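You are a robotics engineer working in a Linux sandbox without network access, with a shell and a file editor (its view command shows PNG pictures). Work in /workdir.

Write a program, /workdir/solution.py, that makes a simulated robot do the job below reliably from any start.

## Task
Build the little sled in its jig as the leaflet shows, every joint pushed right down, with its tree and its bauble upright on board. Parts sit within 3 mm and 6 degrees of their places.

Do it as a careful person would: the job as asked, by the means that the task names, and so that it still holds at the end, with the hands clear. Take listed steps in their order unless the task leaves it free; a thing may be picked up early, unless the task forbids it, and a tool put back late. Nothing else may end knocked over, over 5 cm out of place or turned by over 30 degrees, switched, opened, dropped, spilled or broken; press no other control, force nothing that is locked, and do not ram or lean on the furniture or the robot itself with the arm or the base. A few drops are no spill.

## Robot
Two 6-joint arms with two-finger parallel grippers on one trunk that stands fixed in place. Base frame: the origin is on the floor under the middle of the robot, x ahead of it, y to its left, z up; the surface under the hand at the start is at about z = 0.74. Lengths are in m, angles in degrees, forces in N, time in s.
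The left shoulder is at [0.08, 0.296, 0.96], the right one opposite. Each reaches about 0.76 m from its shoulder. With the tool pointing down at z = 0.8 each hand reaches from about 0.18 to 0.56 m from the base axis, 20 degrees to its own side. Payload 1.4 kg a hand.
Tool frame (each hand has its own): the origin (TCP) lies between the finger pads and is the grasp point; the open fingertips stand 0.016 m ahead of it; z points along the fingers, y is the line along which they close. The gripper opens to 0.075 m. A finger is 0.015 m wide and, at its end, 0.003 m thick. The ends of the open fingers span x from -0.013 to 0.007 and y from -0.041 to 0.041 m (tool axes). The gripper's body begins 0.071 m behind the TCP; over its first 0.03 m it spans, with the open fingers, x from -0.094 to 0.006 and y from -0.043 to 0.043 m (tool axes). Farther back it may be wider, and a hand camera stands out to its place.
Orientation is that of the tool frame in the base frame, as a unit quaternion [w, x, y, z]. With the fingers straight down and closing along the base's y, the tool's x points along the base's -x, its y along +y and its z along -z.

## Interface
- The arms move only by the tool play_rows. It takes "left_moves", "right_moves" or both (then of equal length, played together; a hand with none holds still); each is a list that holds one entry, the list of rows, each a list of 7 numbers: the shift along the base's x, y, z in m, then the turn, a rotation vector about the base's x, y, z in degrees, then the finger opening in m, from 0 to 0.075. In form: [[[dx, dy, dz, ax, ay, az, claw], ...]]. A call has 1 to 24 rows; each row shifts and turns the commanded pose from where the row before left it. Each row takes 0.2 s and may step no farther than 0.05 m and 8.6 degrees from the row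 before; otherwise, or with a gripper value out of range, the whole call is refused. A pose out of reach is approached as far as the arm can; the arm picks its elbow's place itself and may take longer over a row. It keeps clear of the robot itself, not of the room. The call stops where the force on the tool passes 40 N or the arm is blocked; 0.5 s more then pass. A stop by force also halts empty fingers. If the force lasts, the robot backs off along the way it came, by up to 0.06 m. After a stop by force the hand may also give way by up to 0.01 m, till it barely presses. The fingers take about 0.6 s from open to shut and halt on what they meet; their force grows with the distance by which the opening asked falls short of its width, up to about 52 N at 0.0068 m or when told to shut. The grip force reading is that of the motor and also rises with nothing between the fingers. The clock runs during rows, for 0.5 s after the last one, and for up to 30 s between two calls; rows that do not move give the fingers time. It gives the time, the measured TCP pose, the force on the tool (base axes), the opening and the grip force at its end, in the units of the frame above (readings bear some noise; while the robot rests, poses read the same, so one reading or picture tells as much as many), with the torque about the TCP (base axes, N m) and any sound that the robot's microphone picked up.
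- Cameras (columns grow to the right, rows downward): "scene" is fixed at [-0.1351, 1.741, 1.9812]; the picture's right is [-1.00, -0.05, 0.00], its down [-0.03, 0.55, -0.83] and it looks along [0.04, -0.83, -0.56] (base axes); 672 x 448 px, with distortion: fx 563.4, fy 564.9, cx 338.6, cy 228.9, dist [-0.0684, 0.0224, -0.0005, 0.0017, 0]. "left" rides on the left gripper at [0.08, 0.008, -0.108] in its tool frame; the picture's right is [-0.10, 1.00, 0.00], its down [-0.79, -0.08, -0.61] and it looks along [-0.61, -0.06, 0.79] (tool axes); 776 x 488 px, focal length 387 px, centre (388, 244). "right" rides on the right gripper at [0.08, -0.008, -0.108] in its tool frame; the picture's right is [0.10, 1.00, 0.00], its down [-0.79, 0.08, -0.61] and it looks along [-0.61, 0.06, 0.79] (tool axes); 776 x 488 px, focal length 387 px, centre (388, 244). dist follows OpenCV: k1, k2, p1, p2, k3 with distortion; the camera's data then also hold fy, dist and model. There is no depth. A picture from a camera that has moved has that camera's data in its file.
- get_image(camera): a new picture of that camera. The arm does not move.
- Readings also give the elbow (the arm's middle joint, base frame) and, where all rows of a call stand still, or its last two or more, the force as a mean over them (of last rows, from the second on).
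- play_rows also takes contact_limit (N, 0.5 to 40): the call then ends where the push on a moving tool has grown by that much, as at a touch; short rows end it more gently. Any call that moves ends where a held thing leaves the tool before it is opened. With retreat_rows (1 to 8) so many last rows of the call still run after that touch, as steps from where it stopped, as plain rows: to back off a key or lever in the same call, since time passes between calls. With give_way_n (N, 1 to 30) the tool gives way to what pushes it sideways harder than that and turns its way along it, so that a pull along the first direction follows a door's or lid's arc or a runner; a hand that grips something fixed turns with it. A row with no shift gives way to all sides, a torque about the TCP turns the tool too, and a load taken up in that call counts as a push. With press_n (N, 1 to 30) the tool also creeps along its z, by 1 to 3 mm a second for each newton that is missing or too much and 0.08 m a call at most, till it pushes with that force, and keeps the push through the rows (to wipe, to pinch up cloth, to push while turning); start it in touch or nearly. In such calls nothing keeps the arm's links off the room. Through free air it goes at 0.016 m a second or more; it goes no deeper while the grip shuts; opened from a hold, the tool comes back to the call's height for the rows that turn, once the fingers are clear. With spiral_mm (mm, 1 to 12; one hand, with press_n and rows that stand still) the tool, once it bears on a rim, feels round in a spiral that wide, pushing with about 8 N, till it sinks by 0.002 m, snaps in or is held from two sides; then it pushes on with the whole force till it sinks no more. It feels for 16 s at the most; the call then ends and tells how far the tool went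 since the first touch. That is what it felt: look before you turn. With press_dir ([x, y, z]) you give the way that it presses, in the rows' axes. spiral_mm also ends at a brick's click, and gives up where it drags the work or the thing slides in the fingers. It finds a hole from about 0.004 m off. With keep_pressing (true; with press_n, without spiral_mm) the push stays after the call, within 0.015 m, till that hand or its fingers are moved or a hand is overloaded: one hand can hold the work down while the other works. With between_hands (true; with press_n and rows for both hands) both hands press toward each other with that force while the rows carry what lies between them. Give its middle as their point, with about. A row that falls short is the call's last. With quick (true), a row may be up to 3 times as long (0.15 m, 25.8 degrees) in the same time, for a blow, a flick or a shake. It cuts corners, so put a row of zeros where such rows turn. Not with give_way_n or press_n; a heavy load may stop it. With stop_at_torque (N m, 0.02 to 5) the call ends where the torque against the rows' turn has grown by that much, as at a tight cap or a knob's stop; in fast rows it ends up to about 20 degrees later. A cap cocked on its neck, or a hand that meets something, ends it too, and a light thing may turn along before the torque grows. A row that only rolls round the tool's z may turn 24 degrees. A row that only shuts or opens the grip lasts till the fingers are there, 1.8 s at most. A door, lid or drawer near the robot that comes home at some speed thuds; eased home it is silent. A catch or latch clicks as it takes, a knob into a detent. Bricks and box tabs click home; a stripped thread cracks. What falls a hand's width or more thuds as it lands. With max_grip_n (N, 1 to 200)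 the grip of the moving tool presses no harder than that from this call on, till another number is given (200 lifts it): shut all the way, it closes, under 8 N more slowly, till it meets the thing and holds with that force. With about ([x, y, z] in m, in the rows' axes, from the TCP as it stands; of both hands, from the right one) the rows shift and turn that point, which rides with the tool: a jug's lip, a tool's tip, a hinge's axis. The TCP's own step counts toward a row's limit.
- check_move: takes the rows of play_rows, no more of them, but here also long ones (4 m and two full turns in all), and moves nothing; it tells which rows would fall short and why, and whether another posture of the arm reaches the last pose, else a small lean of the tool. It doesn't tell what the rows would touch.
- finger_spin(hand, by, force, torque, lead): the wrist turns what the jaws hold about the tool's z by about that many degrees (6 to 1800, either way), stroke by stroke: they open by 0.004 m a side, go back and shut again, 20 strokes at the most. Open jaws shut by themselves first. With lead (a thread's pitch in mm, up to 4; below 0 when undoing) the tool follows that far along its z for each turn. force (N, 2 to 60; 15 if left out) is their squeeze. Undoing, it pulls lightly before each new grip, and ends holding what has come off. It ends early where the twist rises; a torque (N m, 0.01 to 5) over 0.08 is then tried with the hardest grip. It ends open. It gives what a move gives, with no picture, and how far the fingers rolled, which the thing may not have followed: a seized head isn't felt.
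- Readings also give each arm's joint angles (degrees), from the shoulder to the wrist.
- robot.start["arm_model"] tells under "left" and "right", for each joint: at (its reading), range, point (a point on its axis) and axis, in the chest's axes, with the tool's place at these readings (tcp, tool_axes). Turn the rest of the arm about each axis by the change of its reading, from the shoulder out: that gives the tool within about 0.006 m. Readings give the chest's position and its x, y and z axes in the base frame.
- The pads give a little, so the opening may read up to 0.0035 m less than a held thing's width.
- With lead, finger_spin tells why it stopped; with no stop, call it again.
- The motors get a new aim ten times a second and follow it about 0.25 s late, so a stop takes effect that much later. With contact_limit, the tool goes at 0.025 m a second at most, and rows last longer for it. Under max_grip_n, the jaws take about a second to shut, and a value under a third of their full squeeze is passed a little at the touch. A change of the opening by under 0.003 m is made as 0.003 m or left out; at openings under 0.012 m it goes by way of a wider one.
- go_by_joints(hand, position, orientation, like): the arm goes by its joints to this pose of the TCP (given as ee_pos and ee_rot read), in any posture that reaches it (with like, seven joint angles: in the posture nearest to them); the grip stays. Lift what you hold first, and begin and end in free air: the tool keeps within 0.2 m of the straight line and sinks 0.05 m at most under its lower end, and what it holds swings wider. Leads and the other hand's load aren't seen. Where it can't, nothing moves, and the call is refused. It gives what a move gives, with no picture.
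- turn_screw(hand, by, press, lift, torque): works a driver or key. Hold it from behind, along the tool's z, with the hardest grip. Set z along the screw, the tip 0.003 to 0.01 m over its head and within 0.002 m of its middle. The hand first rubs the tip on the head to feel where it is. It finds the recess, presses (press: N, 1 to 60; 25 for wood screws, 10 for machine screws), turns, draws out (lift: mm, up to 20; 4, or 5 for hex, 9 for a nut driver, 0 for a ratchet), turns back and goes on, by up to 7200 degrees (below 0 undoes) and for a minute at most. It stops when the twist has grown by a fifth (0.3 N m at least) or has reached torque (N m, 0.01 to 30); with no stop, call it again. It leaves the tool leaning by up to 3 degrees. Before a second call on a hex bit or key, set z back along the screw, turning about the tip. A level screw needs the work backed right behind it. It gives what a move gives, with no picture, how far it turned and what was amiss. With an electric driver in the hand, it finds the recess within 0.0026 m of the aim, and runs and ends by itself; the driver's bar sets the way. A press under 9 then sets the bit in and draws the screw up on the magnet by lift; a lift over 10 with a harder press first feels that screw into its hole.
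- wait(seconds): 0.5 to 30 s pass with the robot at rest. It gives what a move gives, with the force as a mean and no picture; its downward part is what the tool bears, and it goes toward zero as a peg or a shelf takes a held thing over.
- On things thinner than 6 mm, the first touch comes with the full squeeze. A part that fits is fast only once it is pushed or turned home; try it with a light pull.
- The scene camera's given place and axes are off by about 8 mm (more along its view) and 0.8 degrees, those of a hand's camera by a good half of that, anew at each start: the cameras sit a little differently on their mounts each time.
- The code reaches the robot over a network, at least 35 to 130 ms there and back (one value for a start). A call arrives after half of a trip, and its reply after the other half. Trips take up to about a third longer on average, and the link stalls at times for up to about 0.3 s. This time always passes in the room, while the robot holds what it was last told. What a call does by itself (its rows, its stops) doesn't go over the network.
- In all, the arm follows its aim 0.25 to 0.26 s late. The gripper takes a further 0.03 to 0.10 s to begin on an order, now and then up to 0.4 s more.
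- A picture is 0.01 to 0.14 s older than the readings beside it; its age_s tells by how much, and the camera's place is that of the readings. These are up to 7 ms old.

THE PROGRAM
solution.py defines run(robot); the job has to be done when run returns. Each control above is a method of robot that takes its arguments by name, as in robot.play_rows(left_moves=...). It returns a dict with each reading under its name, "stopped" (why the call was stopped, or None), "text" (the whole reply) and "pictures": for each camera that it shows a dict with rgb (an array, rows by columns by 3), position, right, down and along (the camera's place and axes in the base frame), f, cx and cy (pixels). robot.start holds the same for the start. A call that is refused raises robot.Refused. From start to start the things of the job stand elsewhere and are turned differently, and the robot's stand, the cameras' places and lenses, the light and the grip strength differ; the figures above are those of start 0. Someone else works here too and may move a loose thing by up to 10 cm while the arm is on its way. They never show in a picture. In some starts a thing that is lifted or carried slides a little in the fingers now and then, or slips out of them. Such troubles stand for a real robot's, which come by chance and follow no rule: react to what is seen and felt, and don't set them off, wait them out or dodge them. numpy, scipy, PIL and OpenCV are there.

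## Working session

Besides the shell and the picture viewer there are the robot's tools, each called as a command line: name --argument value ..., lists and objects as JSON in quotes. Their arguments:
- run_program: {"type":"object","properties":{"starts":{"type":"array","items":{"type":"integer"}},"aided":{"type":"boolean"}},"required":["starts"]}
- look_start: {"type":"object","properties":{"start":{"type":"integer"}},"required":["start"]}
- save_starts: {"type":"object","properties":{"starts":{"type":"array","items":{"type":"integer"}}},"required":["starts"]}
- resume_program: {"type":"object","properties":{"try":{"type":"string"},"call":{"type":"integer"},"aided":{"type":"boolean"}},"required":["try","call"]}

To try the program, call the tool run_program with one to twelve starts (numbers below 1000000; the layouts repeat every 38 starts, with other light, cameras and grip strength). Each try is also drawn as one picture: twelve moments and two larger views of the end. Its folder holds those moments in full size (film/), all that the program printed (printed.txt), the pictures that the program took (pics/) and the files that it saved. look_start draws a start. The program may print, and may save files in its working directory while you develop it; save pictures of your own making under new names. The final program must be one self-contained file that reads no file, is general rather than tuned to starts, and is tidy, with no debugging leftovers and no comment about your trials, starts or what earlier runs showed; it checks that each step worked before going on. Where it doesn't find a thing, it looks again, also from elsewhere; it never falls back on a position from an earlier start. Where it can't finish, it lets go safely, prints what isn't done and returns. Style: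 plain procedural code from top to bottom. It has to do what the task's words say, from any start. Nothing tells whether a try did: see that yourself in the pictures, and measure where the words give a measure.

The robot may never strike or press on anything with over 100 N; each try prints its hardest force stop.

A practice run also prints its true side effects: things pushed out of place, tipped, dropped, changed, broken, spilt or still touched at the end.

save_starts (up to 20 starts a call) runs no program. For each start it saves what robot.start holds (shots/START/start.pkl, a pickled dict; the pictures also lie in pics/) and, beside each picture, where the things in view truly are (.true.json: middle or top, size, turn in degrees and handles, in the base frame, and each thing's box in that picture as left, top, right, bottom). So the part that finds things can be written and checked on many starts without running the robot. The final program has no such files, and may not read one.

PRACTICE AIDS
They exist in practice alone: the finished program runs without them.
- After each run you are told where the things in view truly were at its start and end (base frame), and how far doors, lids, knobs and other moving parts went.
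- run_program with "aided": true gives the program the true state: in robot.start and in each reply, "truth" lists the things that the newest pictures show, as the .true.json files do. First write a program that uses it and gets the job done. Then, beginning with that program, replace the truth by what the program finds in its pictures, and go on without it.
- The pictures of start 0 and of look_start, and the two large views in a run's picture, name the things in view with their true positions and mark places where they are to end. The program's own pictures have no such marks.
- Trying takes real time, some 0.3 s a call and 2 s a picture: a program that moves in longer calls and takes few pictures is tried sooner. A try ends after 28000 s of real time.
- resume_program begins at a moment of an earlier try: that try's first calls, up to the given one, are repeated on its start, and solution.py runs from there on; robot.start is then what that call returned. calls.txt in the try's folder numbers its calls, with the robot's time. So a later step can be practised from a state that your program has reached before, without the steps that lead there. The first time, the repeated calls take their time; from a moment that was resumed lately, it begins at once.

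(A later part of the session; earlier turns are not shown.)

```bash
cd /workdir; sed -n 1,260p src/p8_hands.py
```

```text
# ---------------------------------------------------------------- watching the work

STILL, LOOSE, IN_HAND = spread(0.7, 0.4, 0.3, 0.2), spread(5, 4, 1, 1.5), np.array([2 * MM, 0.4 * MM, 2 * MM, 1, 3, 1])
ON_SLED, IN_SLOT = spread(1.3, 0.8, 0.8), np.array([1.2 * MM, 0.3 * MM, 0.6 * MM, 2.5, 0.5, 0.2])


def reseat(name):
    """A built part is sought from its drawn place, slid along as last seen; a runner may lean in its slot."""
    thing, drawn = THINGS[name], drawn_place(name)
    aside = 3 * (thing["kind"] != "runner")
    thing["T"] = shifted(drawn, (gap(drawn, thing["T"])[:3] / MM).clip((-6, -aside, 0), (1, aside, 0)) * MM)
    thing["sd"] = ON_SLED if aside else IN_SLOT


def observe(hands, point, doubts={}, stages=NEAR, strained=None, reach=0.13):
    """Takes new pictures and fits the things around a point; those in doubts may be off by so much.
    A strained arm bends unseen by its motors, so its pose is taken from the pictures and nothing is learnt."""
    views = [look(hand) for hand in hands]
    for view in views:
        view["prior"] = view["prior"] + np.diag(spread(1.5, 0.4) ** 2) * (view["hand"] == strained)
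    names = [name for name, thing in THINGS.items() if name != "leaflet" and
             (name in doubts or distance_to(thing["shape"], place_of(name), point[None], reach + 0.05)[0] < reach)]
    for name in names:
        THINGS[name]["sd"] = doubts.get(name, FIXED if name == "jig" else STILL)
        if name in STATE["built"] and name not in doubts:
            reseat(name)
    result = fit(views, names, stages) if names else {}
    count = sum(n for name, (_, n) in result.items() if not THINGS[name]["hand"])
    if sum(share * n for name, (share, n) in result.items() if not THINGS[name]["hand"]) > 0.55 * count > 15:
        for view in views:
            if view["hand"] == strained:
                ARMS[strained]["T"] = view["T"]
            else:
                learn(view)
    STATE["latest"] = views
    return {name: share * count / (count + 3) for name, (share, count) in result.items()}


def set_fingers(hand, claw):
    """Opens or shuts empty fingers, after rising off whatever stands between or beside them."""
    T = ARMS[hand]["T"]
    sweep = np.concatenate([gripper_balls(width) for width in np.linspace(ARMS[hand]["width"], claw, 6)])
    if clearance(moved_balls(T, sweep)) < 8 * MM:
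        glide(hand, lifted(hand, T, way_out(T), 0.035))
    play(hand, [], claw=claw, rest=1)


def watch(hand, point, poses):
    """Puts the other hand where it sees a point across this hand's line of sight, out of the way of its poses."""
    other = other_than(hand)
    busy = np.concatenate([arm_balls(hand, posture_for(hand, T)) for T in poses])
    busy[:, 3] += 0.015 + 0.035 * (ARMS[hand]["holds"] is None or THINGS[ARMS[hand]["holds"]]["kind"] in STRADDLING)
    natural = heading(point - apply(STATE["base"], SHOULDERS[other]))
    bearing = natural + 0.6 * ((heading(poses[0][:, 1]) - natural + 90) % 180 - 90)
    camera = ARMS[other]["T"] @ ARMS[other]["camera"]
    seen = apply(inv(camera), point)
    if 0.2 < seen[2] < 0.42 and abs(seen[0]) < 0.45 * seen[2] and -0.5 < seen[1] / seen[2] < -0.12 \
            and abs(heading(point - camera[:3, 3]) - bearing) < 22 and ball_gap(arm_balls(other), busy) > ARM_GAP:
        return HANDS
    for T in islice(viewpoints(other, point, bearing, 33, busy), 3):
        if travel(other, T, False):
            return HANDS
    if ball_gap(arm_balls(other), busy) < ARM_GAP:
        travel(other, parking_pose(other), False)
    return (hand,)


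def look_down(point, sides):
    """Views of the table around a point, from above and from so many degrees to the side."""
    views = []
    for side in sides:
        for hand in sorted(HANDS, key=lambda h: norm(apply(STATE["base"], SHOULDERS[h]) - point)):
            other, bearing = other_than(hand), heading(point - apply(STATE["base"], SHOULDERS[hand])) + side
            parked = arm_balls(other, posture_for(other, parking_pose(other)))
            set_fingers(hand, CLAW_ROOM)
            if any(travel(hand, T) for T in islice(viewpoints(hand, point, bearing, 70 - abs(side) / 2, parked), 2)):
                observe([hand], point, {}, WIDE, reach=0.25)
                views.append(study(STATE["latest"][0]))
                break
    return views


def search(name, kind, point):
    """Looks for a part around a point, then all over the table; in the end a fair guess has to do.
    Returns whether it was found."""
    THINGS.pop(name, None)
    tour = [apply(STATE["base"], (x, y, TABLE)) for y, x in product((0.35, 0.05, -0.25, -0.52), (0.33, 0.58))]
    views, guess = [], best_of()
    for points, sides, reach in (([point], (-25, 30), 0.16), ([point], (-55,), 0.16), (tour, (0,), 2)):
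        views += [view for there in points for view in look_down(there, sides)]
        spots = table_spots(views + STATE["views"], 0.005, 0.2 if reach < 1 else 0.08)
        spots = spots[norm(spots - point * (1, 1, 0)) < reach]
        for look_for in (guess_on_table, guess_askew)[:1 + (len(sides) == 1)]:
            guess = best_of(guess, look_for(name, kind, views, spots)) if views and guess[0] < 1 else guess
        if guess[0] > 1:
            break
    return enter(name, kind, guess, FAIR)


# ---------------------------------------------------------------- taking and setting down

SQUEEZE = {"tree": 32, "bauble": 12}
MATCH = {"runner": 0.6, "bearer": 0.58, "wide slat": 0.75, "narrow slat": 0.72, "backrest": 0.68, "tow bar": 0.52,
         "tree": 0.38, "bauble": 0.3}


def lifted(hand, T, way, height):
    """T moved along a way by so much, or by as much as the arm can reach."""
    poses = np.array([shifted(T, way * h) for h in np.linspace(height, 0, 12)])
    return poses[np.argmax(rough_joints(hand, poses)[1] > 2)]


def holding(hand):
    """Whether something is between the fingers. Fingers that don't squeeze get time to shut."""
    arm = ARMS[hand]
    if arm["width"] > 0.5 * arm["pinch"] and arm["squeeze"] < 2:
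        take_readings(STATE["robot"].wait(seconds=1))
    return arm["width"] > 0.5 * arm["pinch"]


def take_hold(hand, name):
    """Enters that the fingers have shut on a thing, which centres it between them."""
    arm, thing, pinch = ARMS[hand], THINGS[name], ARMS[hand]["grasp"]
    miss = twist_of(inv(arm["T"]) @ thing["T"] @ pinch)
    thing.update(hand=hand, in_hand=twist(miss * (1, 0, 1, 0, 1, 0)) @ inv(pinch))
    arm["holds"] = name


def let_go(hand):
    """Takes the load off the arm, opens the fingers and draws them out. The bauble stays lightly pressed
    into its seat till it is free."""
    arm = ARMS[hand]
    if arm["holds"] != "bauble":
        relax(hand)
    if arm["holds"]:
        THINGS[arm["holds"]].update(T=place_of(arm["holds"]), hand=None)
    arm["holds"] = None
    play(hand, [], claw=arm["width"] + CLAW_ROOM, rest=4, max_grip_n=200)
    rise(hand, way_out(arm["T"]))


def grasp(name, move, match):
    """Shuts the fingers on a thing as planned, if its edges match so well there. Returns what went wrong, or None."""
    hand, thing = move["hand"], THINGS[name]
    arm, thing["T"] = ARMS[hand], move["from"]
    arm.update(grasp=move["grasp"], pinch=move["width"])
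    pinch = move["lean"] @ move["grasp"]
    set_fingers(hand, move["width"] + CLAW_ROOM + 2 * abs(move["lean"][0, 2]) * bounds_of(thing["shape"])[1][2])
    scoop = max(-clearance(moved_balls(thing["T"] @ pinch, gripper_balls(arm["claw"])), ()), 0)
    grip = lambda out: lifted(hand, shifted(thing["T"] @ pinch, UP * scoop), way_out(thing["T"] @ pinch), out)
    if not travel(hand, grip(HOVER)):
        return "no way"
    for doubt, stages, outs in ((LOOSE, WIDE, [0.02]), (LOOSE / 2, WIDE[1:], [0.02, 0.009, 0]), (LOOSE / 3, NEAR, [0])):
        share = observe([hand], thing["T"][:3, 3], {name: doubt}, stages)[name]
        note("pick", name, "%.2f" % share, mm(gap(move["from"], thing["T"])), mm(gap(grip(0), arm["T"])))
        if doubt is LOOSE and (share < match or not alike(thing["kind"], thing["T"], move["from"], 0.012)):
            return "moved"
        if any(settle(hand, grip(out), (1.8 if out else 1.1) * MM) for out in outs):
            break
    if miss_of(hand, grip(0)) > 4 * MM:
        let_go(hand)
        return "blocked"
    if scoop:
        bear(hand, arm["T"], arm["T"][:3, 3], [-2.5 * UP])
        play(hand, [], claw=0, rest=7, max_grip_n=7)
    play(hand, [], claw=0, rest=7, max_grip_n=SQUEEZE.get(thing["kind"], 200))
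    note("width", arm["width"], arm["squeeze"], mm(gap(grip(0), arm["T"])))
    if not -max(6 * MM, 0.3 * move["width"]) < arm["width"] - move["width"] < 3 * MM:
        let_go(hand)
        return "missed"
    thing["T"] = thing["T"] @ move["lean"]
    take_hold(hand, name)
    return None


def rise(hand, way):
    """Draws the hand out along a way, or else as its reach allows."""
    start = ARMS[hand]["T"]
    nudge(hand, lifted(hand, start, way, 0.007))
    glide(hand, lifted(hand, start, way, HOVER), stride=0.012)
    if ARMS[hand]["T"][2, 3] - start[2, 3] < 0.015:
        play(hand, [joint_frames(hand, raised(hand, start, HOVER))[-1]], stride=0.012)


def lift(hand):
    """Raises what the hand holds straight up. Returns what went wrong, if anything."""
    rise(hand, UP)
    return None if holding(hand) else "dropped"


def find_roll(name):
    """Finds by its square ends how far the held bar has rolled between the fingers."""
    thing, unrolled = THINGS[name], THINGS[name]["in_hand"]
    thing["sd"], views = IN_HAND * (1, 3, 1, 15, 1, 1), [dict(view) for view in STATE["latest"]]
    for _ in range(4):
        fit(views, [name], FINE)
    thing["in_hand"] = unrolled @ pose(R=turn(y=twist_of(inv(unrolled) @ thing["in_hand"])[4]))


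def find_lean(upright):
    """Finds by its outline and its yarn whether the held tree has tipped onto one finger.
    Returns how well its edges match, and its pose in the hand."""
    thing, views, found = THINGS["tree"], STATE["latest"], []
    own = [{**study(view), "free": np.ones_like(view["free"])} for view in views if view["hand"] == thing["hand"]]
    for lean, likely in ((0, 1), (-8, 0.8), (8, 0.8)):
        thing.update(in_hand=pose(R=turn(x=lean)) @ upright, sd=IN_HAND * (1, 1, 1, 3, 1, 1))
        share = fit([dict(view) for view in views], ["tree"], WIDE)["tree"][0]
        yarn = colour_score(thing["shape"], (own[0]["T"] @ thing["in_hand"])[None], own, 200)[0]
        found.append((likely * share * (yarn + 0.02), share, thing["in_hand"]))
    thing["sd"] = IN_HAND
    return best_of(*found)[1:]


def measure_in_hand(hands, name, point):
    """Finds how the held part sits in the fingers, even if it has slid. Returns whether it was made out."""
    thing, enough = THINGS[name], MATCH[THINGS[name]["kind"]]
    guess = thing["in_hand"]
    best = observe(hands, point, {name: IN_HAND}, WIDE)[name], thing["in_hand"]
    if name == "tree":
        best = find_lean(guess)
        note("lean", "%.2f" % best[0], mm(twist_of(best[1] @ inv(guess))))
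        guess = pose(R=turn(x=twist_of(best[1] @ inv(guess))[3])) @ guess
    angles = (0,) if name == "bauble" else (0, -12, 12, -26, 26)
    for angle, x, z in product(angles, (0, -8, 8), (0, 8)) if best[0] < enough else ():
        thing["in_hand"] = at(x, 0, z) @ pose(R=turn(y=angle)) @ guess
        share, count = fit([dict(view) for view in STATE["latest"]], [name], WIDE)[name]
        best = best_of(best, (share * count / (count + 3) - 0.1 * (name == "tree"), thing["in_hand"]))
    thing["in_hand"] = best[1]
    if name == "bauble":
        find_cap(STATE["latest"], 6)
        pitch = twist_of(thing["in_hand"] @ inv(guess))[4]  # along the line of sight, a small turn is only noise
        thing["in_hand"][:3, :3] = turn(y=-np.clip(pitch, -2.2, 1)) @ thing["in_hand"][:3, :3]
    if name == "tow bar":
        find_roll(name)
    note("held", name, "%.2f" % best[0], mm(twist_of(thing["in_hand"] @ inv(guess))))
    return best[0] > enough - 0.1


def touch_down(hand, grip, lowest):
    """Lowers the grip toward its goal in small steps, till something holds it up or it is at the lowest height."""
    heights = [np.inf] * 3
    for _ in range(20):
        heights.append(ARMS[hand]["T"][2, 3] - grip[2, 3])
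        if heights[-1] < lowest + MM or heights[-4] - heights[-1] < 1.5 * MM \
                or nudge(hand, shifted(grip, UP * max(heights[-1] - 2.5 * MM, lowest))):
            break
    note("down", mm(gap(grip, ARMS[hand]["T"])), len(heights) - 4)


def bear(hand, grip, point, loads, rock=np.zeros(3)):
    """Bears on a point with one load (N) after the other, while the grip stays as high over its goal as
    it is and rocks once about that point (by a rotation vector)."""
    offset, aims = UP * (ARMS[hand]["T"][2, 3] - grip[2, 3]), []
    for load, (x, y) in zip(loads, arc(0, 0, 1, 45, 360, len(loads) - 1) + [(0, 0)]):
        T = pose(point + offset, turn(*(rock * y + UP * 0.7 * norm(rock) * x))) @ pose(-point) @ grip
        aims.append(loaded_aim(hand, T, load, point + offset))
    return play(hand, aims, rest=1, stride=0.022)
```

```bash
cd /workdir; sed -n 260,505p src/p8_hands.py
```

```text
# How a part goes in: the point that stands for its joints, the height (mm) at which they may first touch and
# that under which they have found their way, the force with which it feels for that, how it is rocked
# meanwhile, the most force that takes it home and what share of that may go sideways.
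FITS = {"runner": (X * 30, 8, 5.5, 4, 0.6 * Y, 7, 0.1), "bearer": (UP * 10, 20, 18.5, 3, 1.0 * X, 26, 0.85),
        "backrest": (UP * 10, 20, 18.5, 3, 1.0 * X, 26, 0.45), "wide slat": (UP * 0, 10, 8.3, 3, 1.0 * Y, 26, 0.5),
        "narrow slat": (UP * 0, 10, 8.3, 3, 1.0 * Y, 22, 0.4), "tow bar": (UP * 0, 15, 11, 2, 1.2 * X, 18, 0.4),
        "tree": (UP * 0, 10, 8.8, 4, 1.5 * Y, 20, 0.2)}
HOME, NOTCHED, STRADDLING, RAKE = 0.7, 8.6, ("bearer", "backrest"), {"tow bar": 0.65}


def joint_of(kind, T):
    return apply(T, FITS[kind][0] * MM)


def joint_offset(hands, name, place, tag=(), pushing=None):
    """Measures how far (mm) the joints of a part that is held, or else only pushed, stand from their place."""
    thing = THINGS[name]
    doubt, stages = (spread(1.5, 2.5), WIDE[1:]) if pushing else (IN_HAND / 3, NEAR)
    result = observe(hands, joint_of(thing["kind"], place), {name: doubt}, stages, pushing or thing["hand"])
    joint = (joint_of(thing["kind"], place_of(name)) - joint_of(thing["kind"], place)) / MM
    note("  ", *tag, joint, mm(gap(place, place_of(name)))[3:], *[mm(gap(drawn_place(n), THINGS[n]["T"]))[[0, 2, 3] if THINGS[n]["kind"] == "runner" else [0, 1, 2]] for n in STATE["built"]][-3:], "%.2f" % result[name], "ADRIFT" * ARMS[pushing or thing["hand"]]["adrift"], *([(apply(ARMS[pushing]["T"], (0.004, 0, 0.016)) - apply(thing["T"], UP * 0.08)) / MM] if pushing else []))
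    return joint


def feel_in(hand, hands, name, goal):
    """Stirs and rocks the held part under a light push till it drops into its joints. Returns whether it did."""
    thing = THINGS[name]
    found, feel, rock = FITS[thing["kind"]][2:5]
    side, force, last = np.zeros(2), 1.5, None
    for tries in range(14):
        joint = joint_offset(hands, name, goal, ("feel", np.r_[side, force]))
        if joint[2] < found or not holding(hand):
            break
        if tries:
            side = (side - (0.06 + 0.03 * force) * (2 * joint[:2] - last[:2])).clip(-1 - 0.25 * force, 1 + 0.25 * force)
            force = min(1.1 * force + 1, feel)
        stir, last = min(0.25 + 0.15 * tries, 1.5), joint
        loads = [np.r_[side + stir * np.array([y, x]), -force] for x, y in arc(0, 0, 1, 45, 360, 8) + [(0, 0)]]
        if bear(hand, goal @ inv(thing["in_hand"]), joint_of(thing["kind"], goal), loads, rock):
            break
    return joint[2] < found


def nestle(hand, grip, centre):
    """Stirs the held bauble into the middle of its hole; let go off the middle, it would roll in and lean."""
    stirs = np.array(arc(0, 0, 1, 0, 720, 17)) * np.linspace(2.2, 0.8, 17)[:, None]
    bear(hand, grip, centre, [-2 * UP, *[np.r_[side, -3] for side in stirs], -3 * UP, -2 * UP, -1.2 * UP])


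def still_to_go(kind, place, y, height):
    """For a part that is y (mm) off its place: whether it can still slide across the runners, how far it stands
    beside where it should, and how far its joints have yet to go. While it can slide it is to follow the runners'
    lean; after that, what they lean is what its joints lack."""
    if kind in STRADDLING and height > NOTCHED:
        return True, y - (apply(drift_of(kind, place), place[:3, 3]) - place[:3, 3])[1] / MM, height + abs(y)
    return False, y, height + abs(y) * (kind in STRADDLING)


def drive_home(hand, hands, name, place, ahead, short):
    """Pushes the held part down its joints till it is so much (mm) short of home, and so much ahead of its
    place while that is still free. A snug joint makes the sled lean and then binds, so a side force rights the
    sled as the push grows. The push on the tow bar is raked, or the sled would tip; the tree is pecked straight
    down, or it would tip in the fingers. Returns whether it got there."""
    thing, force, along, across, stalls, last, finished = THINGS[name], 2.0, 0, 0, 0, np.inf, short > 0
    kind, shove, loads = thing["kind"], 1, [np.zeros(3)]
    (most, sideways), point = FITS[kind][5:], joint_of(kind, place)
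    for _ in range(40):
        x, y, height = joint_offset(hands, name, place, ("drive", loads[-1], len(loads)))
        sliding, y, left = still_to_go(kind, place, y - 0.03 * loads[-1][1], height)
        stalls, last = (0 if last - left > 0.9 else stalls + 1), left
        home = height < short + HOME and (short > 0 or kind == "tree" or abs(y) < (0.9 if kind in STRADDLING else 1.3))
        if home and finished or force == most and stalls > 4 or not holding(hand):
            break
        if home:
            force, across, finished = min(1.3 * force + 3, most), across * force / min(1.3 * force + 3, most), True
        elif stalls and force < most:
            force, stalls = min(1.14 * force + 1.2, most), 1
        wish = (-ahead - x) / max(height - 10, 4) if height > 9 else 0.05 - 0.1 * x
        along = RAKE[kind] * min(force / 5, 1) if kind in RAKE else 0.35 * along + 0.65 * np.clip(wish, -0.3, 0.4)
        if sliding:
            across = np.clip(-y / max(height - 11, 3), -0.7, 0.7) * (1 if abs(y) > 1.1 else 0.4)
        else:
            limit = min(max(sideways, 0.7 * (kind in STRADDLING and height < 2)), 20 / force)
            across = np.clip(across - (0.1 if across * y < -0.3 or abs(y) < 1.5 else 0.2) * y, -limit, limit)
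        loads = [force * np.array([along, across, -1])]
        if short and stalls and height < 13.2 and x < -0.8:  # a slanted plate's lower edge falls short of the notches
            relax(hand)
            settle(hand, shifted(place @ inv(thing["in_hand"]), (MM, 0, (height + 1) * MM)))
        elif sliding and stalls and height < 10.8:
            shove = -np.sign(y) if abs(y) > 1.6 else -shove
            push = min(0.7 * force, 6 if short else 12)
            loads = [np.array([0, shove * push, -0.5 * force])] * 2 + [loads[0] * (1, 0.3, 1)]
        if kind == "tree":
            loads = [np.r_[np.clip([-0.5 * x, -0.5 * y], -1, 1), -push] for push in [force] * 4 + [2]]
        if bear(hand, place @ inv(thing["in_hand"]), point, loads):
            break
    return (height - short if short else left) < 2.5 * HOME


def slanted(place, angle):
    """The backrest's place, tipped about its joints."""
    return place @ at(z=10) @ pose(R=turn(y=angle)) @ at(z=-10)


def find_backrest(hands, place):
    """Measures the backrest on the runners, where it may also have jumped home or tipped."""
    name, thing = "backrest", THINGS["backrest"]
    best = observe(hands, joint_of(name, place), {name: spread(1.5, 2)}, WIDE[1:])[name], thing["T"]
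    for height, angle in ((0, 0), (8, 0), (9, -20), (9, -40)) if best[0] < MATCH[name] + 0.1 else ():
        thing["T"] = shifted(slanted(place, angle), UP * height * MM)
        share, count = fit([dict(view) for view in STATE["latest"]], [name], WIDE)[name]
        best = best_of(best, (share * count / (count + 3), thing["T"]))
    thing["T"] = best[1]
    note("found", "%.2f" % best[0], mm(gap(place, best[1])))


def poke_home(name, place):
    """Rights the backrest and presses it home with shut fingertips on its arch, where a leaning hand gets though
    it can't pinch; on a leaning sled they press from the side that it leans to. Returns whether it got home."""
    thing, tip, others = THINGS[name], np.array([4, 0, 16]) * MM, [n for n in THINGS if n != name]
    thing["T"] = nearest_twin("backrest", thing["T"], place)
    _, y, height, roll = gap(place, thing["T"])[:4] / (MM, MM, MM, 1)
    aside = np.clip(16 * (y + 0.7 * roll), -25, 25) * (height < NOTCHED)
    spot = np.array([0, aside, 49.6 + 30.4 * np.sqrt(1 - (aside / 55) ** 2)]) * MM
    leans, yaws = np.array(list(product(range(0, 56, 5), range(-45, 46, 15)))).T
    hands_at = np.array([pose(R=turn(z=yaw) @ turn(y=-lean) @ DOWNWARD) @ pose(-tip) for lean, yaw in zip(leans, yaws)])
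    ends = [pose(apply(T, spot)) @ hands_at for T in (thing["T"], shifted(place, UP * 0.01))]
    room = np.min([clearance(moved_balls(grips, gripper_balls(0)), others) for grips in ends], 0)
    costs = np.array([sum(posture_costs(hand, grips) for grips in ends) + (leans / 25) ** 2 + 99 * (room < 0.012)
                      for hand in HANDS])
    h, k = np.unravel_index(costs.argmin(), costs.shape)
    hand, over = HANDS[h], lambda height: pose(apply(thing["T"], spot) + UP * height) @ hands_at[k]
    set_fingers(hand, 0)
    note(name, "poke", hand, leans[k], float(costs.min()), float(aside))
    if costs.min() > 50 or not travel(hand, over(0.03)):
        return False
    hands, arm = watch(hand, joint_of("backrest", place), [over(0), over(HOVER)]), ARMS[hand]
    for _ in range(3):
        find_backrest(hands, place)
        settle(hand, over(2 * MM + 2.5 * wander(hand, over(0))))
    touch_down(hand, over(0), -2 * MM)
    side, force, stalls, last, finished = np.zeros(2), 4, 0, np.inf, False
    bear(hand, over(0), apply(thing["T"], spot), [-force * thing["T"][:3, 2]])
    for _ in range(45):
        _, y, height = joint_offset(hands, name, place, ("poke", np.r_[side, force]), hand)
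        top, touch = apply(thing["T"], spot), apply(arm["T"], tip)
        _, y, left = still_to_go("backrest", place, y, height)
        miss = np.array([(apply(place, spot) - top)[0] / MM, -y])
        stalls, last = (0 if last - left > 0.9 else stalls + 1), left
        home = height < HOME and abs(miss[0]) < 3 and abs(y) < 1
        if home and finished or force == 26 and stalls > 4 or norm((touch - top) * (1, 0.5, 1)) > 7 * MM:
            break
        if home:
            force, finished = min(1.3 * force + 3, 26), True
        elif stalls > (0 if abs(miss[0]) < 4 or force < 7 else 4) and force < 26:
            force, stalls = min(1.14 * force + 1.2, 26), 1
        limit = force * np.array([np.clip(0.1 * abs(miss[0]), 0.3, 0.5), 0.3])
        side = (0.8 * side + (0.06 + 0.012 * force) * miss.clip(-7, 7) * (1, 2)).clip(-limit, limit)
        point = np.r_[(touch + top)[:2] / 2 + miss.clip(-3, 3) * MM, touch[2]]
        load = np.r_[side, 0] - force * np.array([thing["T"][0, 2], aside / 70, 1])
        if bear(hand, pose(point) @ hands_at[k], point, [load]):
            break
    relax(hand)
    rise(hand, UP)
    find_backrest(hands, place)
    return home


def seat(hand, hands, name, place):
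    """Drives the held part home and lets go. A backrest that has to be held aslant goes in till it is hooked into
    the runners' notches, and is then pressed home from above; unhooked it would fall. Returns whether it was let go."""
    kind = THINGS[name]["kind"]
    aslant = kind == "backrest" and place[2, 2] < 0.999
    home = drive_home(hand, hands, name, place, 1.4 * (kind == "bearer" and len(STATE["built"]) == 2), 8.5 * aslant)
    keep(name + " in")
    if aslant and not home:
        return False
    leave(hand, hands, name)
    for _ in range(4 * (kind == "backrest" and (aslant or not home))):
        if poke_home(name, dict(STEPS)[kind]):
            break
    return True


def leave(hand, hands, name):
    seen = place_of(name)
    let_go(hand)
    THINGS[name]["T"] = seen
    observe(hands, apply(seen, middle_of(THINGS[name]["kind"])), {name: spread(2, 3)}, WIDE[1:])


def has_room(hand, T):
    """Whether the arm reaches T, and the fingers fit in there."""
    balls = moved_balls(T, gripper_balls(ARMS[hand]["width"]))
    return rough_joints(hand, T)[1] > -1 and clearance(balls) > -2 * MM


def put(name, move, goal_now):
    """Carries the held thing over its place, measures it there and sets it in. Returns what went wrong, if anything."""
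    hand, thing = move["hand"], THINGS[name]
    jointed = move["final"] and thing["kind"] in FITS
    entry, found = np.array(FITS[thing["kind"]][1:3] if jointed else (2, -np.inf)) * MM
    grip = lambda height: lifted(hand, goal_now() @ inv(thing["in_hand"]), UP, height)
    if not travel(hand, grip(entry + 0.025)):
        return "no way"
    point = apply(goal_now(), middle_of(thing["kind"]))
    hands = watch(hand, point, [grip(0), grip(HOVER)])
    if not holding(hand):
        return "dropped"
    if not (measure_in_hand(hands, name, point) and has_room(hand, grip(0))) and move["final"]:
        return "badly held"
    entry += MM + 2 * wander(hand, grip(0))
    for i in range(4):
        settle(hand, grip(entry), floor=grip(0)[2, 3] + found)
        share = observe(hands, point, {name: IN_HAND / (2 + i)})[name]
        miss = gap(shifted(goal_now(), UP * entry), place_of(name))
        note("over", name, "%.2f" % share, "miss", mm(miss))
        if not holding(hand):
            return "dropped"
        dipped_in = entry + miss[2] < found
        if norm(miss[:2]) < (2.5 if dipped_in else 0.7 + 0.2 * i) * MM * (1 if move["final"] else 4):
            break
    keep(name + " over")
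    touch_down(hand, grip(0), (FITS[thing["kind"]][2] - 1.5 if jointed else 0 if name == "bauble" else -2) * MM)
    if name == "bauble":
        nestle(hand, grip(0), point)
    if not jointed:
        leave(hand, hands, name)
    elif not (feel_in(hand, hands, name, goal_now()) and seat(hand, hands, name, move["to"])):
        relax(hand)
        return lift(hand) or "not in"
    return None


def set_aside(hand, name, origin):
    """Lays the held part on a free stretch of the table, or else back where it came from."""
    thing = THINGS[name]
    poses = [T for rest, cost in resting_places(name) if cost < 3 for T in twins(thing["kind"], rest)]
    poses = np.array(poses).reshape(-1, 4, 4)
    grips = poses @ inv(thing["in_hand"])
    worth = np.minimum(rough_joints(hand, grips)[1], 12) / 12 - grips[:, 2, 2]
    roomy = (poses[k] for k in np.argsort(-worth)[:60] if has_room(hand, grips[k]))
    for T in [*islice(roomy, 3), origin]:
        if holding(hand) and not put(name, {"hand": hand, "final": False}, lambda: T):
            break
```

```bash
cd /workdir; cat src/p9_job.py
```

```text
# ---------------------------------------------------------------- the job

STEPS = [("runner", at(0, -GAUGE, 8)), ("runner", at(0, GAUGE, 8)),
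         ("bearer", at(POST, 0, 38)), ("bearer", at(-POST, 0, 38)),
         ("wide slat", at(0, 0, 60)), ("narrow slat", at(0, -PEG, 60)), ("narrow slat", at(0, PEG, 60)),
         ("backrest", at(BACK_POST, 0, 38)), ("tow bar", at(FORK, 0, 64)), ("tree", at(TREE_HOLE, 0, 56)),
         ("bauble", at(BAUBLE_HOLE, 0, 86))]
CARRIED_BY = {"bearer": ("runner", Y * GAUGE), "backrest": ("runner", Y * GAUGE), "tow bar": ("runner", Y * GAUGE),
              "wide slat": ("bearer", X * POST), "narrow slat": ("bearer", X * POST),
              "tree": ("wide slat", X * 10), "bauble": ("wide slat", X * 10)}


def drift_of(kind, place):
    """How the joints for a part stand off their drawn places, as a level move of the world."""
    if kind not in CARRIED_BY:
        return at(-2.5)
    carrier, half = CARRIED_BY[kind]
    joints, moved = place[:3, 3] + UP * 0.01 + np.array([half, -half]) * MM, []
    for joint in joints:
        name = min((n for n in STATE["built"] if THINGS[n]["kind"] == carrier),
                   key=lambda n: norm(STATE["built"][n][:3, 3] - joint))
        drawn = nearest_twin(carrier, STATE["built"][name], THINGS[name]["T"])
        moved.append(apply(THINGS[name]["T"] @ inv(drawn), joint))
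    R = turn(z=np.clip(heading(moved[0] - moved[1]) - heading(half), -0.7, 0.7))
    first_bearer = kind == "bearer" and len(STATE["built"]) == 2
    return pose((np.mean(moved, 0) - R @ joints.mean(0)) * (1, 1, 0) - X * 2.3 * MM * first_bearer, R)


def drawn_place(name):
    return nearest_twin(THINGS[name]["kind"], STATE["built"][name], THINGS[name]["T"])


def shun(kind, move, dislike):
    """Adds a cost to the grasps that are like one that failed."""
    grasps, failed = grasps_of(kind)[0], twins(kind, at()) @ move["grasp"]
    like = ((grasps[:, :3, 2] @ failed[:, :3, 2].T > 0.97) & (grasps[:, :3, 1] @ failed[:, :3, 1].T > 0.9)
            & (cdist(grasps[:, :3, 3], failed[:, :3, 3]) < 0.015)).any(1)
    dislike.reshape(2, -1)[HANDS.index(move["hand"])] += 5 * like


def goals_for(kind, place):
    """The poses, with their costs, in which a part may be brought to its place: the backrest also aslant,
    with its joints over their place."""
    slants = (-5, -10, -15, -20) if kind == "backrest" else ()
    return [(place, 0)] + [(slanted(place, angle), 3.5 - 0.35 * angle) for angle in slants]


def make_way(name):
    """Moves a loose part that keeps the fingers from this one. Returns whether there was one to move."""
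    loose = [n for n in THINGS if THINGS[n]["kind"] in PARTS and n != name and n not in STATE["built"]]
    loose.sort(key=lambda n: norm(THINGS[n]["T"][:3, 3] - THINGS[name]["T"][:3, 3]))
    return any(grasp_cost(name, n) < grasp_cost(name) - 1 and move_aside(n) for n in loose[:3])


def move_aside(name):
    return bring(name, THINGS[name]["kind"], dict(STEPS)[THINGS[name]["kind"]], aside=True)


def bring(name, kind, place, aside=False):
    """Brings a part into its place, or only aside, whatever happens to it on the way. Returns whether it got there."""
    dislike, match, in_doubt = np.zeros(2 * len(grasps_of(kind)[0])), MATCH[kind], not aside
    if name not in THINGS:
        search(name, kind, place[:3, 3])
    for _ in range(9):
        astray = name in THINGS and norm(THINGS[name]["T"][:3, 3] - place[:3, 3]) > 5 * MM
        if kind == "bauble" and astray and search(name, kind, THINGS[name]["T"][:3, 3]):
            note("cap", mm(twist_of(THINGS[name]["T"])))
            if THINGS[name]["T"][2, 2] > np.cos(np.radians(5)) and THINGS[name]["T"][2, 3] < 0.05:
                THINGS[name]["T"] = pose(THINGS[name]["T"][:3, 3])
        move = name in THINGS and plan_move(name, goals_for(kind, place), dislike, False if aside else None)
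        note(name, "plan", move and (move["hand"], move["final"], "%.1f" % move["cost"], "%.0f" % (move["width"] / MM)), move and mm(twist_of(move["to"] @ move["grasp"] @ pose(R=DOWNWARD))))
        if not move and name in THINGS and in_doubt:
            in_doubt = False
            search(name, kind, apply(THINGS[name]["T"], middle_of(kind)))
            continue
        if not move and name in THINGS and not aside and make_way(name):
            continue
        if not move:
            return False
        hand, goal_now = move["hand"], lambda: (drift_of(kind, place) if move["final"] else at()) @ move["to"]
        trouble = grasp(name, move, match) or lift(hand) or put(name, move, goal_now)
        if trouble == "not in":
            note("TROUBLE", trouble)
            trouble = put(name, move, goal_now)
        if not trouble and (aside or move["final"]):
            STATE["built"].update({} if aside else {name: place})
            return True
        if trouble: note("TROUBLE", trouble)
        if trouble and ARMS[hand]["holds"] and holding(hand):
            shun(kind, move, dislike)
            set_aside(hand, name, move["from"])
        if ARMS[hand]["holds"] and holding(hand):
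            return False
        if ARMS[hand]["holds"] or trouble in ("moved", "missed"):
            last = place_of(name) if ARMS[hand]["holds"] else move["from"]
            ARMS[hand]["holds"] = None
            if search(name, kind, apply(last, middle_of(kind))):
                match -= 0.1 * alike(kind, THINGS[name]["T"], move["from"], 3 * MM)
            note("SEARCH", name in THINGS and mm(gap(last, THINGS[name]["T"])))
        if trouble in ("no way", "blocked", "missed"):
            shun(kind, move, dislike)
    return False


def inspect():
    """Measures the sled. Returns the built parts that are not seen in their places, and those that don't sit right."""
    shares, gone, amiss = observe(HANDS, UP * 0.05, {}, WIDE[1:]), [], []
    if "bauble" in STATE["built"]:
        find_cap(STATE["latest"], 30)
        shares["bauble"] = colour_score(SHAPES["bauble"], THINGS["bauble"]["T"][None], STATE["latest"], 100)[0]
    for name in STATE["built"]:
        kind, T, drawn = THINGS[name]["kind"], THINGS[name]["T"], drawn_place(name)
        offset, half = gap(drawn, T), CARRIED_BY.get(kind, (None, X * 80))[1]
        height = offset[2] / MM + abs(turn(*offset[3:]) @ half)[2] * (kind != "bauble")
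        astray = norm(apply(T, middle_of(kind)) - apply(drawn, middle_of(kind))) / MM * (kind != "bauble")
        slant = np.degrees(np.arccos(min(T[:3, 2] @ drawn[:3, 2], 1))) * (kind != "tow bar")
        if kind == "bearer" and "wide slat" in STATE["built"]:
            continue
        if shares[name] < MATCH[kind] - 0.15:
            gone.append(name)
        elif height > (1.4 if kind == "tow bar" else 2.1) or astray > 2.4 or slant > (3.7 if kind == "bauble" else 4.5):
            amiss.append(name)
    note("sled", *["%s%s(%s|%.1f)" % (n[0], n[-1], " ".join("%.1f" % x for x in mm(gap(drawn_place(n), THINGS[n]["T"]))), shares[n]) for n in STATE["built"]])
    note_truth()
    if gone or amiss: note("FAULT", gone, amiss)
    return gone, amiss


def look_over_sled():
    """Puts the hands where they see the sled from either side."""
    for hand, side in zip(HANDS, (-35, 35)):
        other, middle = other_than(hand), UP * 0.05
        busy = arm_balls(other, posture_for(other, parking_pose(other)) if hand == HANDS[0] else None)
        bearing = heading(middle - apply(STATE["base"], SHOULDERS[hand])) + side / 2
        set_fingers(hand, CLAW_ROOM)
        any(travel(hand, T, hand == HANDS[0]) for T in islice(viewpoints(hand, middle, bearing, 42, busy), 3))


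def press_again(name):
    """Takes hold of a built part where it is and drives it home."""
    place = STATE["built"].pop(name)
    move = not (name == "backrest" and poke_home(name, place)) and plan_move(name, [(place, 0)], 0, True)
    note(name, "again", move and (move["hand"], "%.1f" % move["cost"]))
    if move and not grasp(name, move, 0):
        grip = ARMS[move["hand"]]["T"]
        seat(move["hand"], watch(move["hand"], place[:3, 3], [grip, shifted(grip, UP * HOVER)]), name, move["to"])
    STATE["built"][name] = place


def came_off(name):
    """Looks for a built part that is not seen in its place. Returns whether it lies somewhere else."""
    drawn, thing, place = drawn_place(name), THINGS.pop(name), STATE["built"].pop(name)
    kind, views = thing["kind"], [study(view) for view in STATE["latest"]]
    if not enter(name, kind, guess_among(name, kind, views, drawn[None], 4 * MM, 1, spread(3, 3, 4, 5), spread(3, 3))):
        search(name, kind, place[:3, 3])
    away = not alike(kind, THINGS.setdefault(name, thing)["T"], drawn, 0.015)
    STATE["built"].update({} if away else {name: place})
    return away


def mend(closely):
    """Checks the sled and puts right what is wrong with it. Returns the parts that stay wrong."""
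    if not closely and not any(inspect()):
        return []
    for tries_left in range(2 + 2 * closely, -1, -1):
        look_over_sled()
        gone, amiss = inspect()
        keep("sled %d %d" % (len(STATE["built"]), tries_left))
        if not gone + amiss or not tries_left:
            return gone + amiss
        kinds = {THINGS[name]["kind"]: name for name in STATE["built"]}
        carriers = [CARRIED_BY[kind][0] for kind in kinds if kind in CARRIED_BY]
        name = (gone + amiss)[0]
        kind, place = THINGS[name]["kind"], STATE["built"][name]
        if name in gone and kind not in carriers and came_off(name) or kind == "bauble":
            STATE["built"].pop(name, None)
            if not bring(name, kind, place):
                return [name]
        elif kind in carriers and kind != "wide slat":
            press_again(kinds.get("wide slat", kinds["bearer"]))
        else:
            press_again(name)


def hemmed_in():
    """The parts that the growing sled would put out of reach."""
    in_order = [name for kind in PARTS for name in names_of(kind)]
    steps = [(name, place) for name, (_, place) in zip(in_order, STEPS) if name in THINGS]
    before, names = {name: (THINGS[name]["T"], grasp_cost(name)) for name, _ in steps}, []
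    for name, place in steps:
        names += [name] * bool(grasp_cost(name) > before[name][1] + MOVE_COST)
        THINGS[name]["T"] = place
    for name, (T, _) in before.items():
        THINGS[name]["T"] = T
    return names


def perched():
    """Whether the bauble lies neither on the table nor in its rack, so that it may roll off."""
    centre = THINGS["bauble"]["T"][:3, 3] if "bauble" in THINGS else np.zeros(3)
    return centre[2] > (BALL + 5) * MM and (norm(seats_of("bauble")[:, :3, 3] - centre) > 8 * MM).all()


def build():
    """Goes through the leaflet's steps as far as it can. Returns the fitted parts that don't sit right."""
    for name in dict.fromkeys(["bauble"] * int(perched()) + hemmed_in()) if not STATE["built"] else ():
        move_aside(name)
    wrong = []
    for number, (kind, place) in enumerate(STEPS):
        if number < len(STATE["built"]): continue
        left = [name for name in names_of(kind) if name not in STATE["built"]]
        left.sort(key=lambda name: norm(THINGS[name]["T"][:3, 3] - place[:3, 3]) if name in THINGS else np.inf)
        if not bring(left[0], kind, place):
            break
        keep(left[0] + " end")
        wrong = mend(number == len(STEPS) - 1)
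        if len(STATE["built"]) <= number:
            break
    return [name for name in wrong if name in STATE["built"]]


def clear_hands():
    for hand in HANDS:
        if ARMS[hand]["holds"]:
            glide(hand, shifted(ARMS[hand]["T"], -UP * 0.25), contact_limit=8)
            let_go(hand)
    for hand in HANDS:
        travel(hand, parking_pose(hand))


def run(robot):
    set_up(robot)
    try:
        undone = [f"{name} does not sit right" for name in build()] if survey() else ["the jig was not found"]
    except robot.Refused as refusal:
        undone = [f"a move was refused ({refusal})"]
    undone += [f"{name} is not fitted" for kind in PARTS for name in names_of(kind) if name not in STATE["built"]]
    clear_hands()
    print("Not done: " + "; ".join(undone) if undone else "The sled is built.")
```

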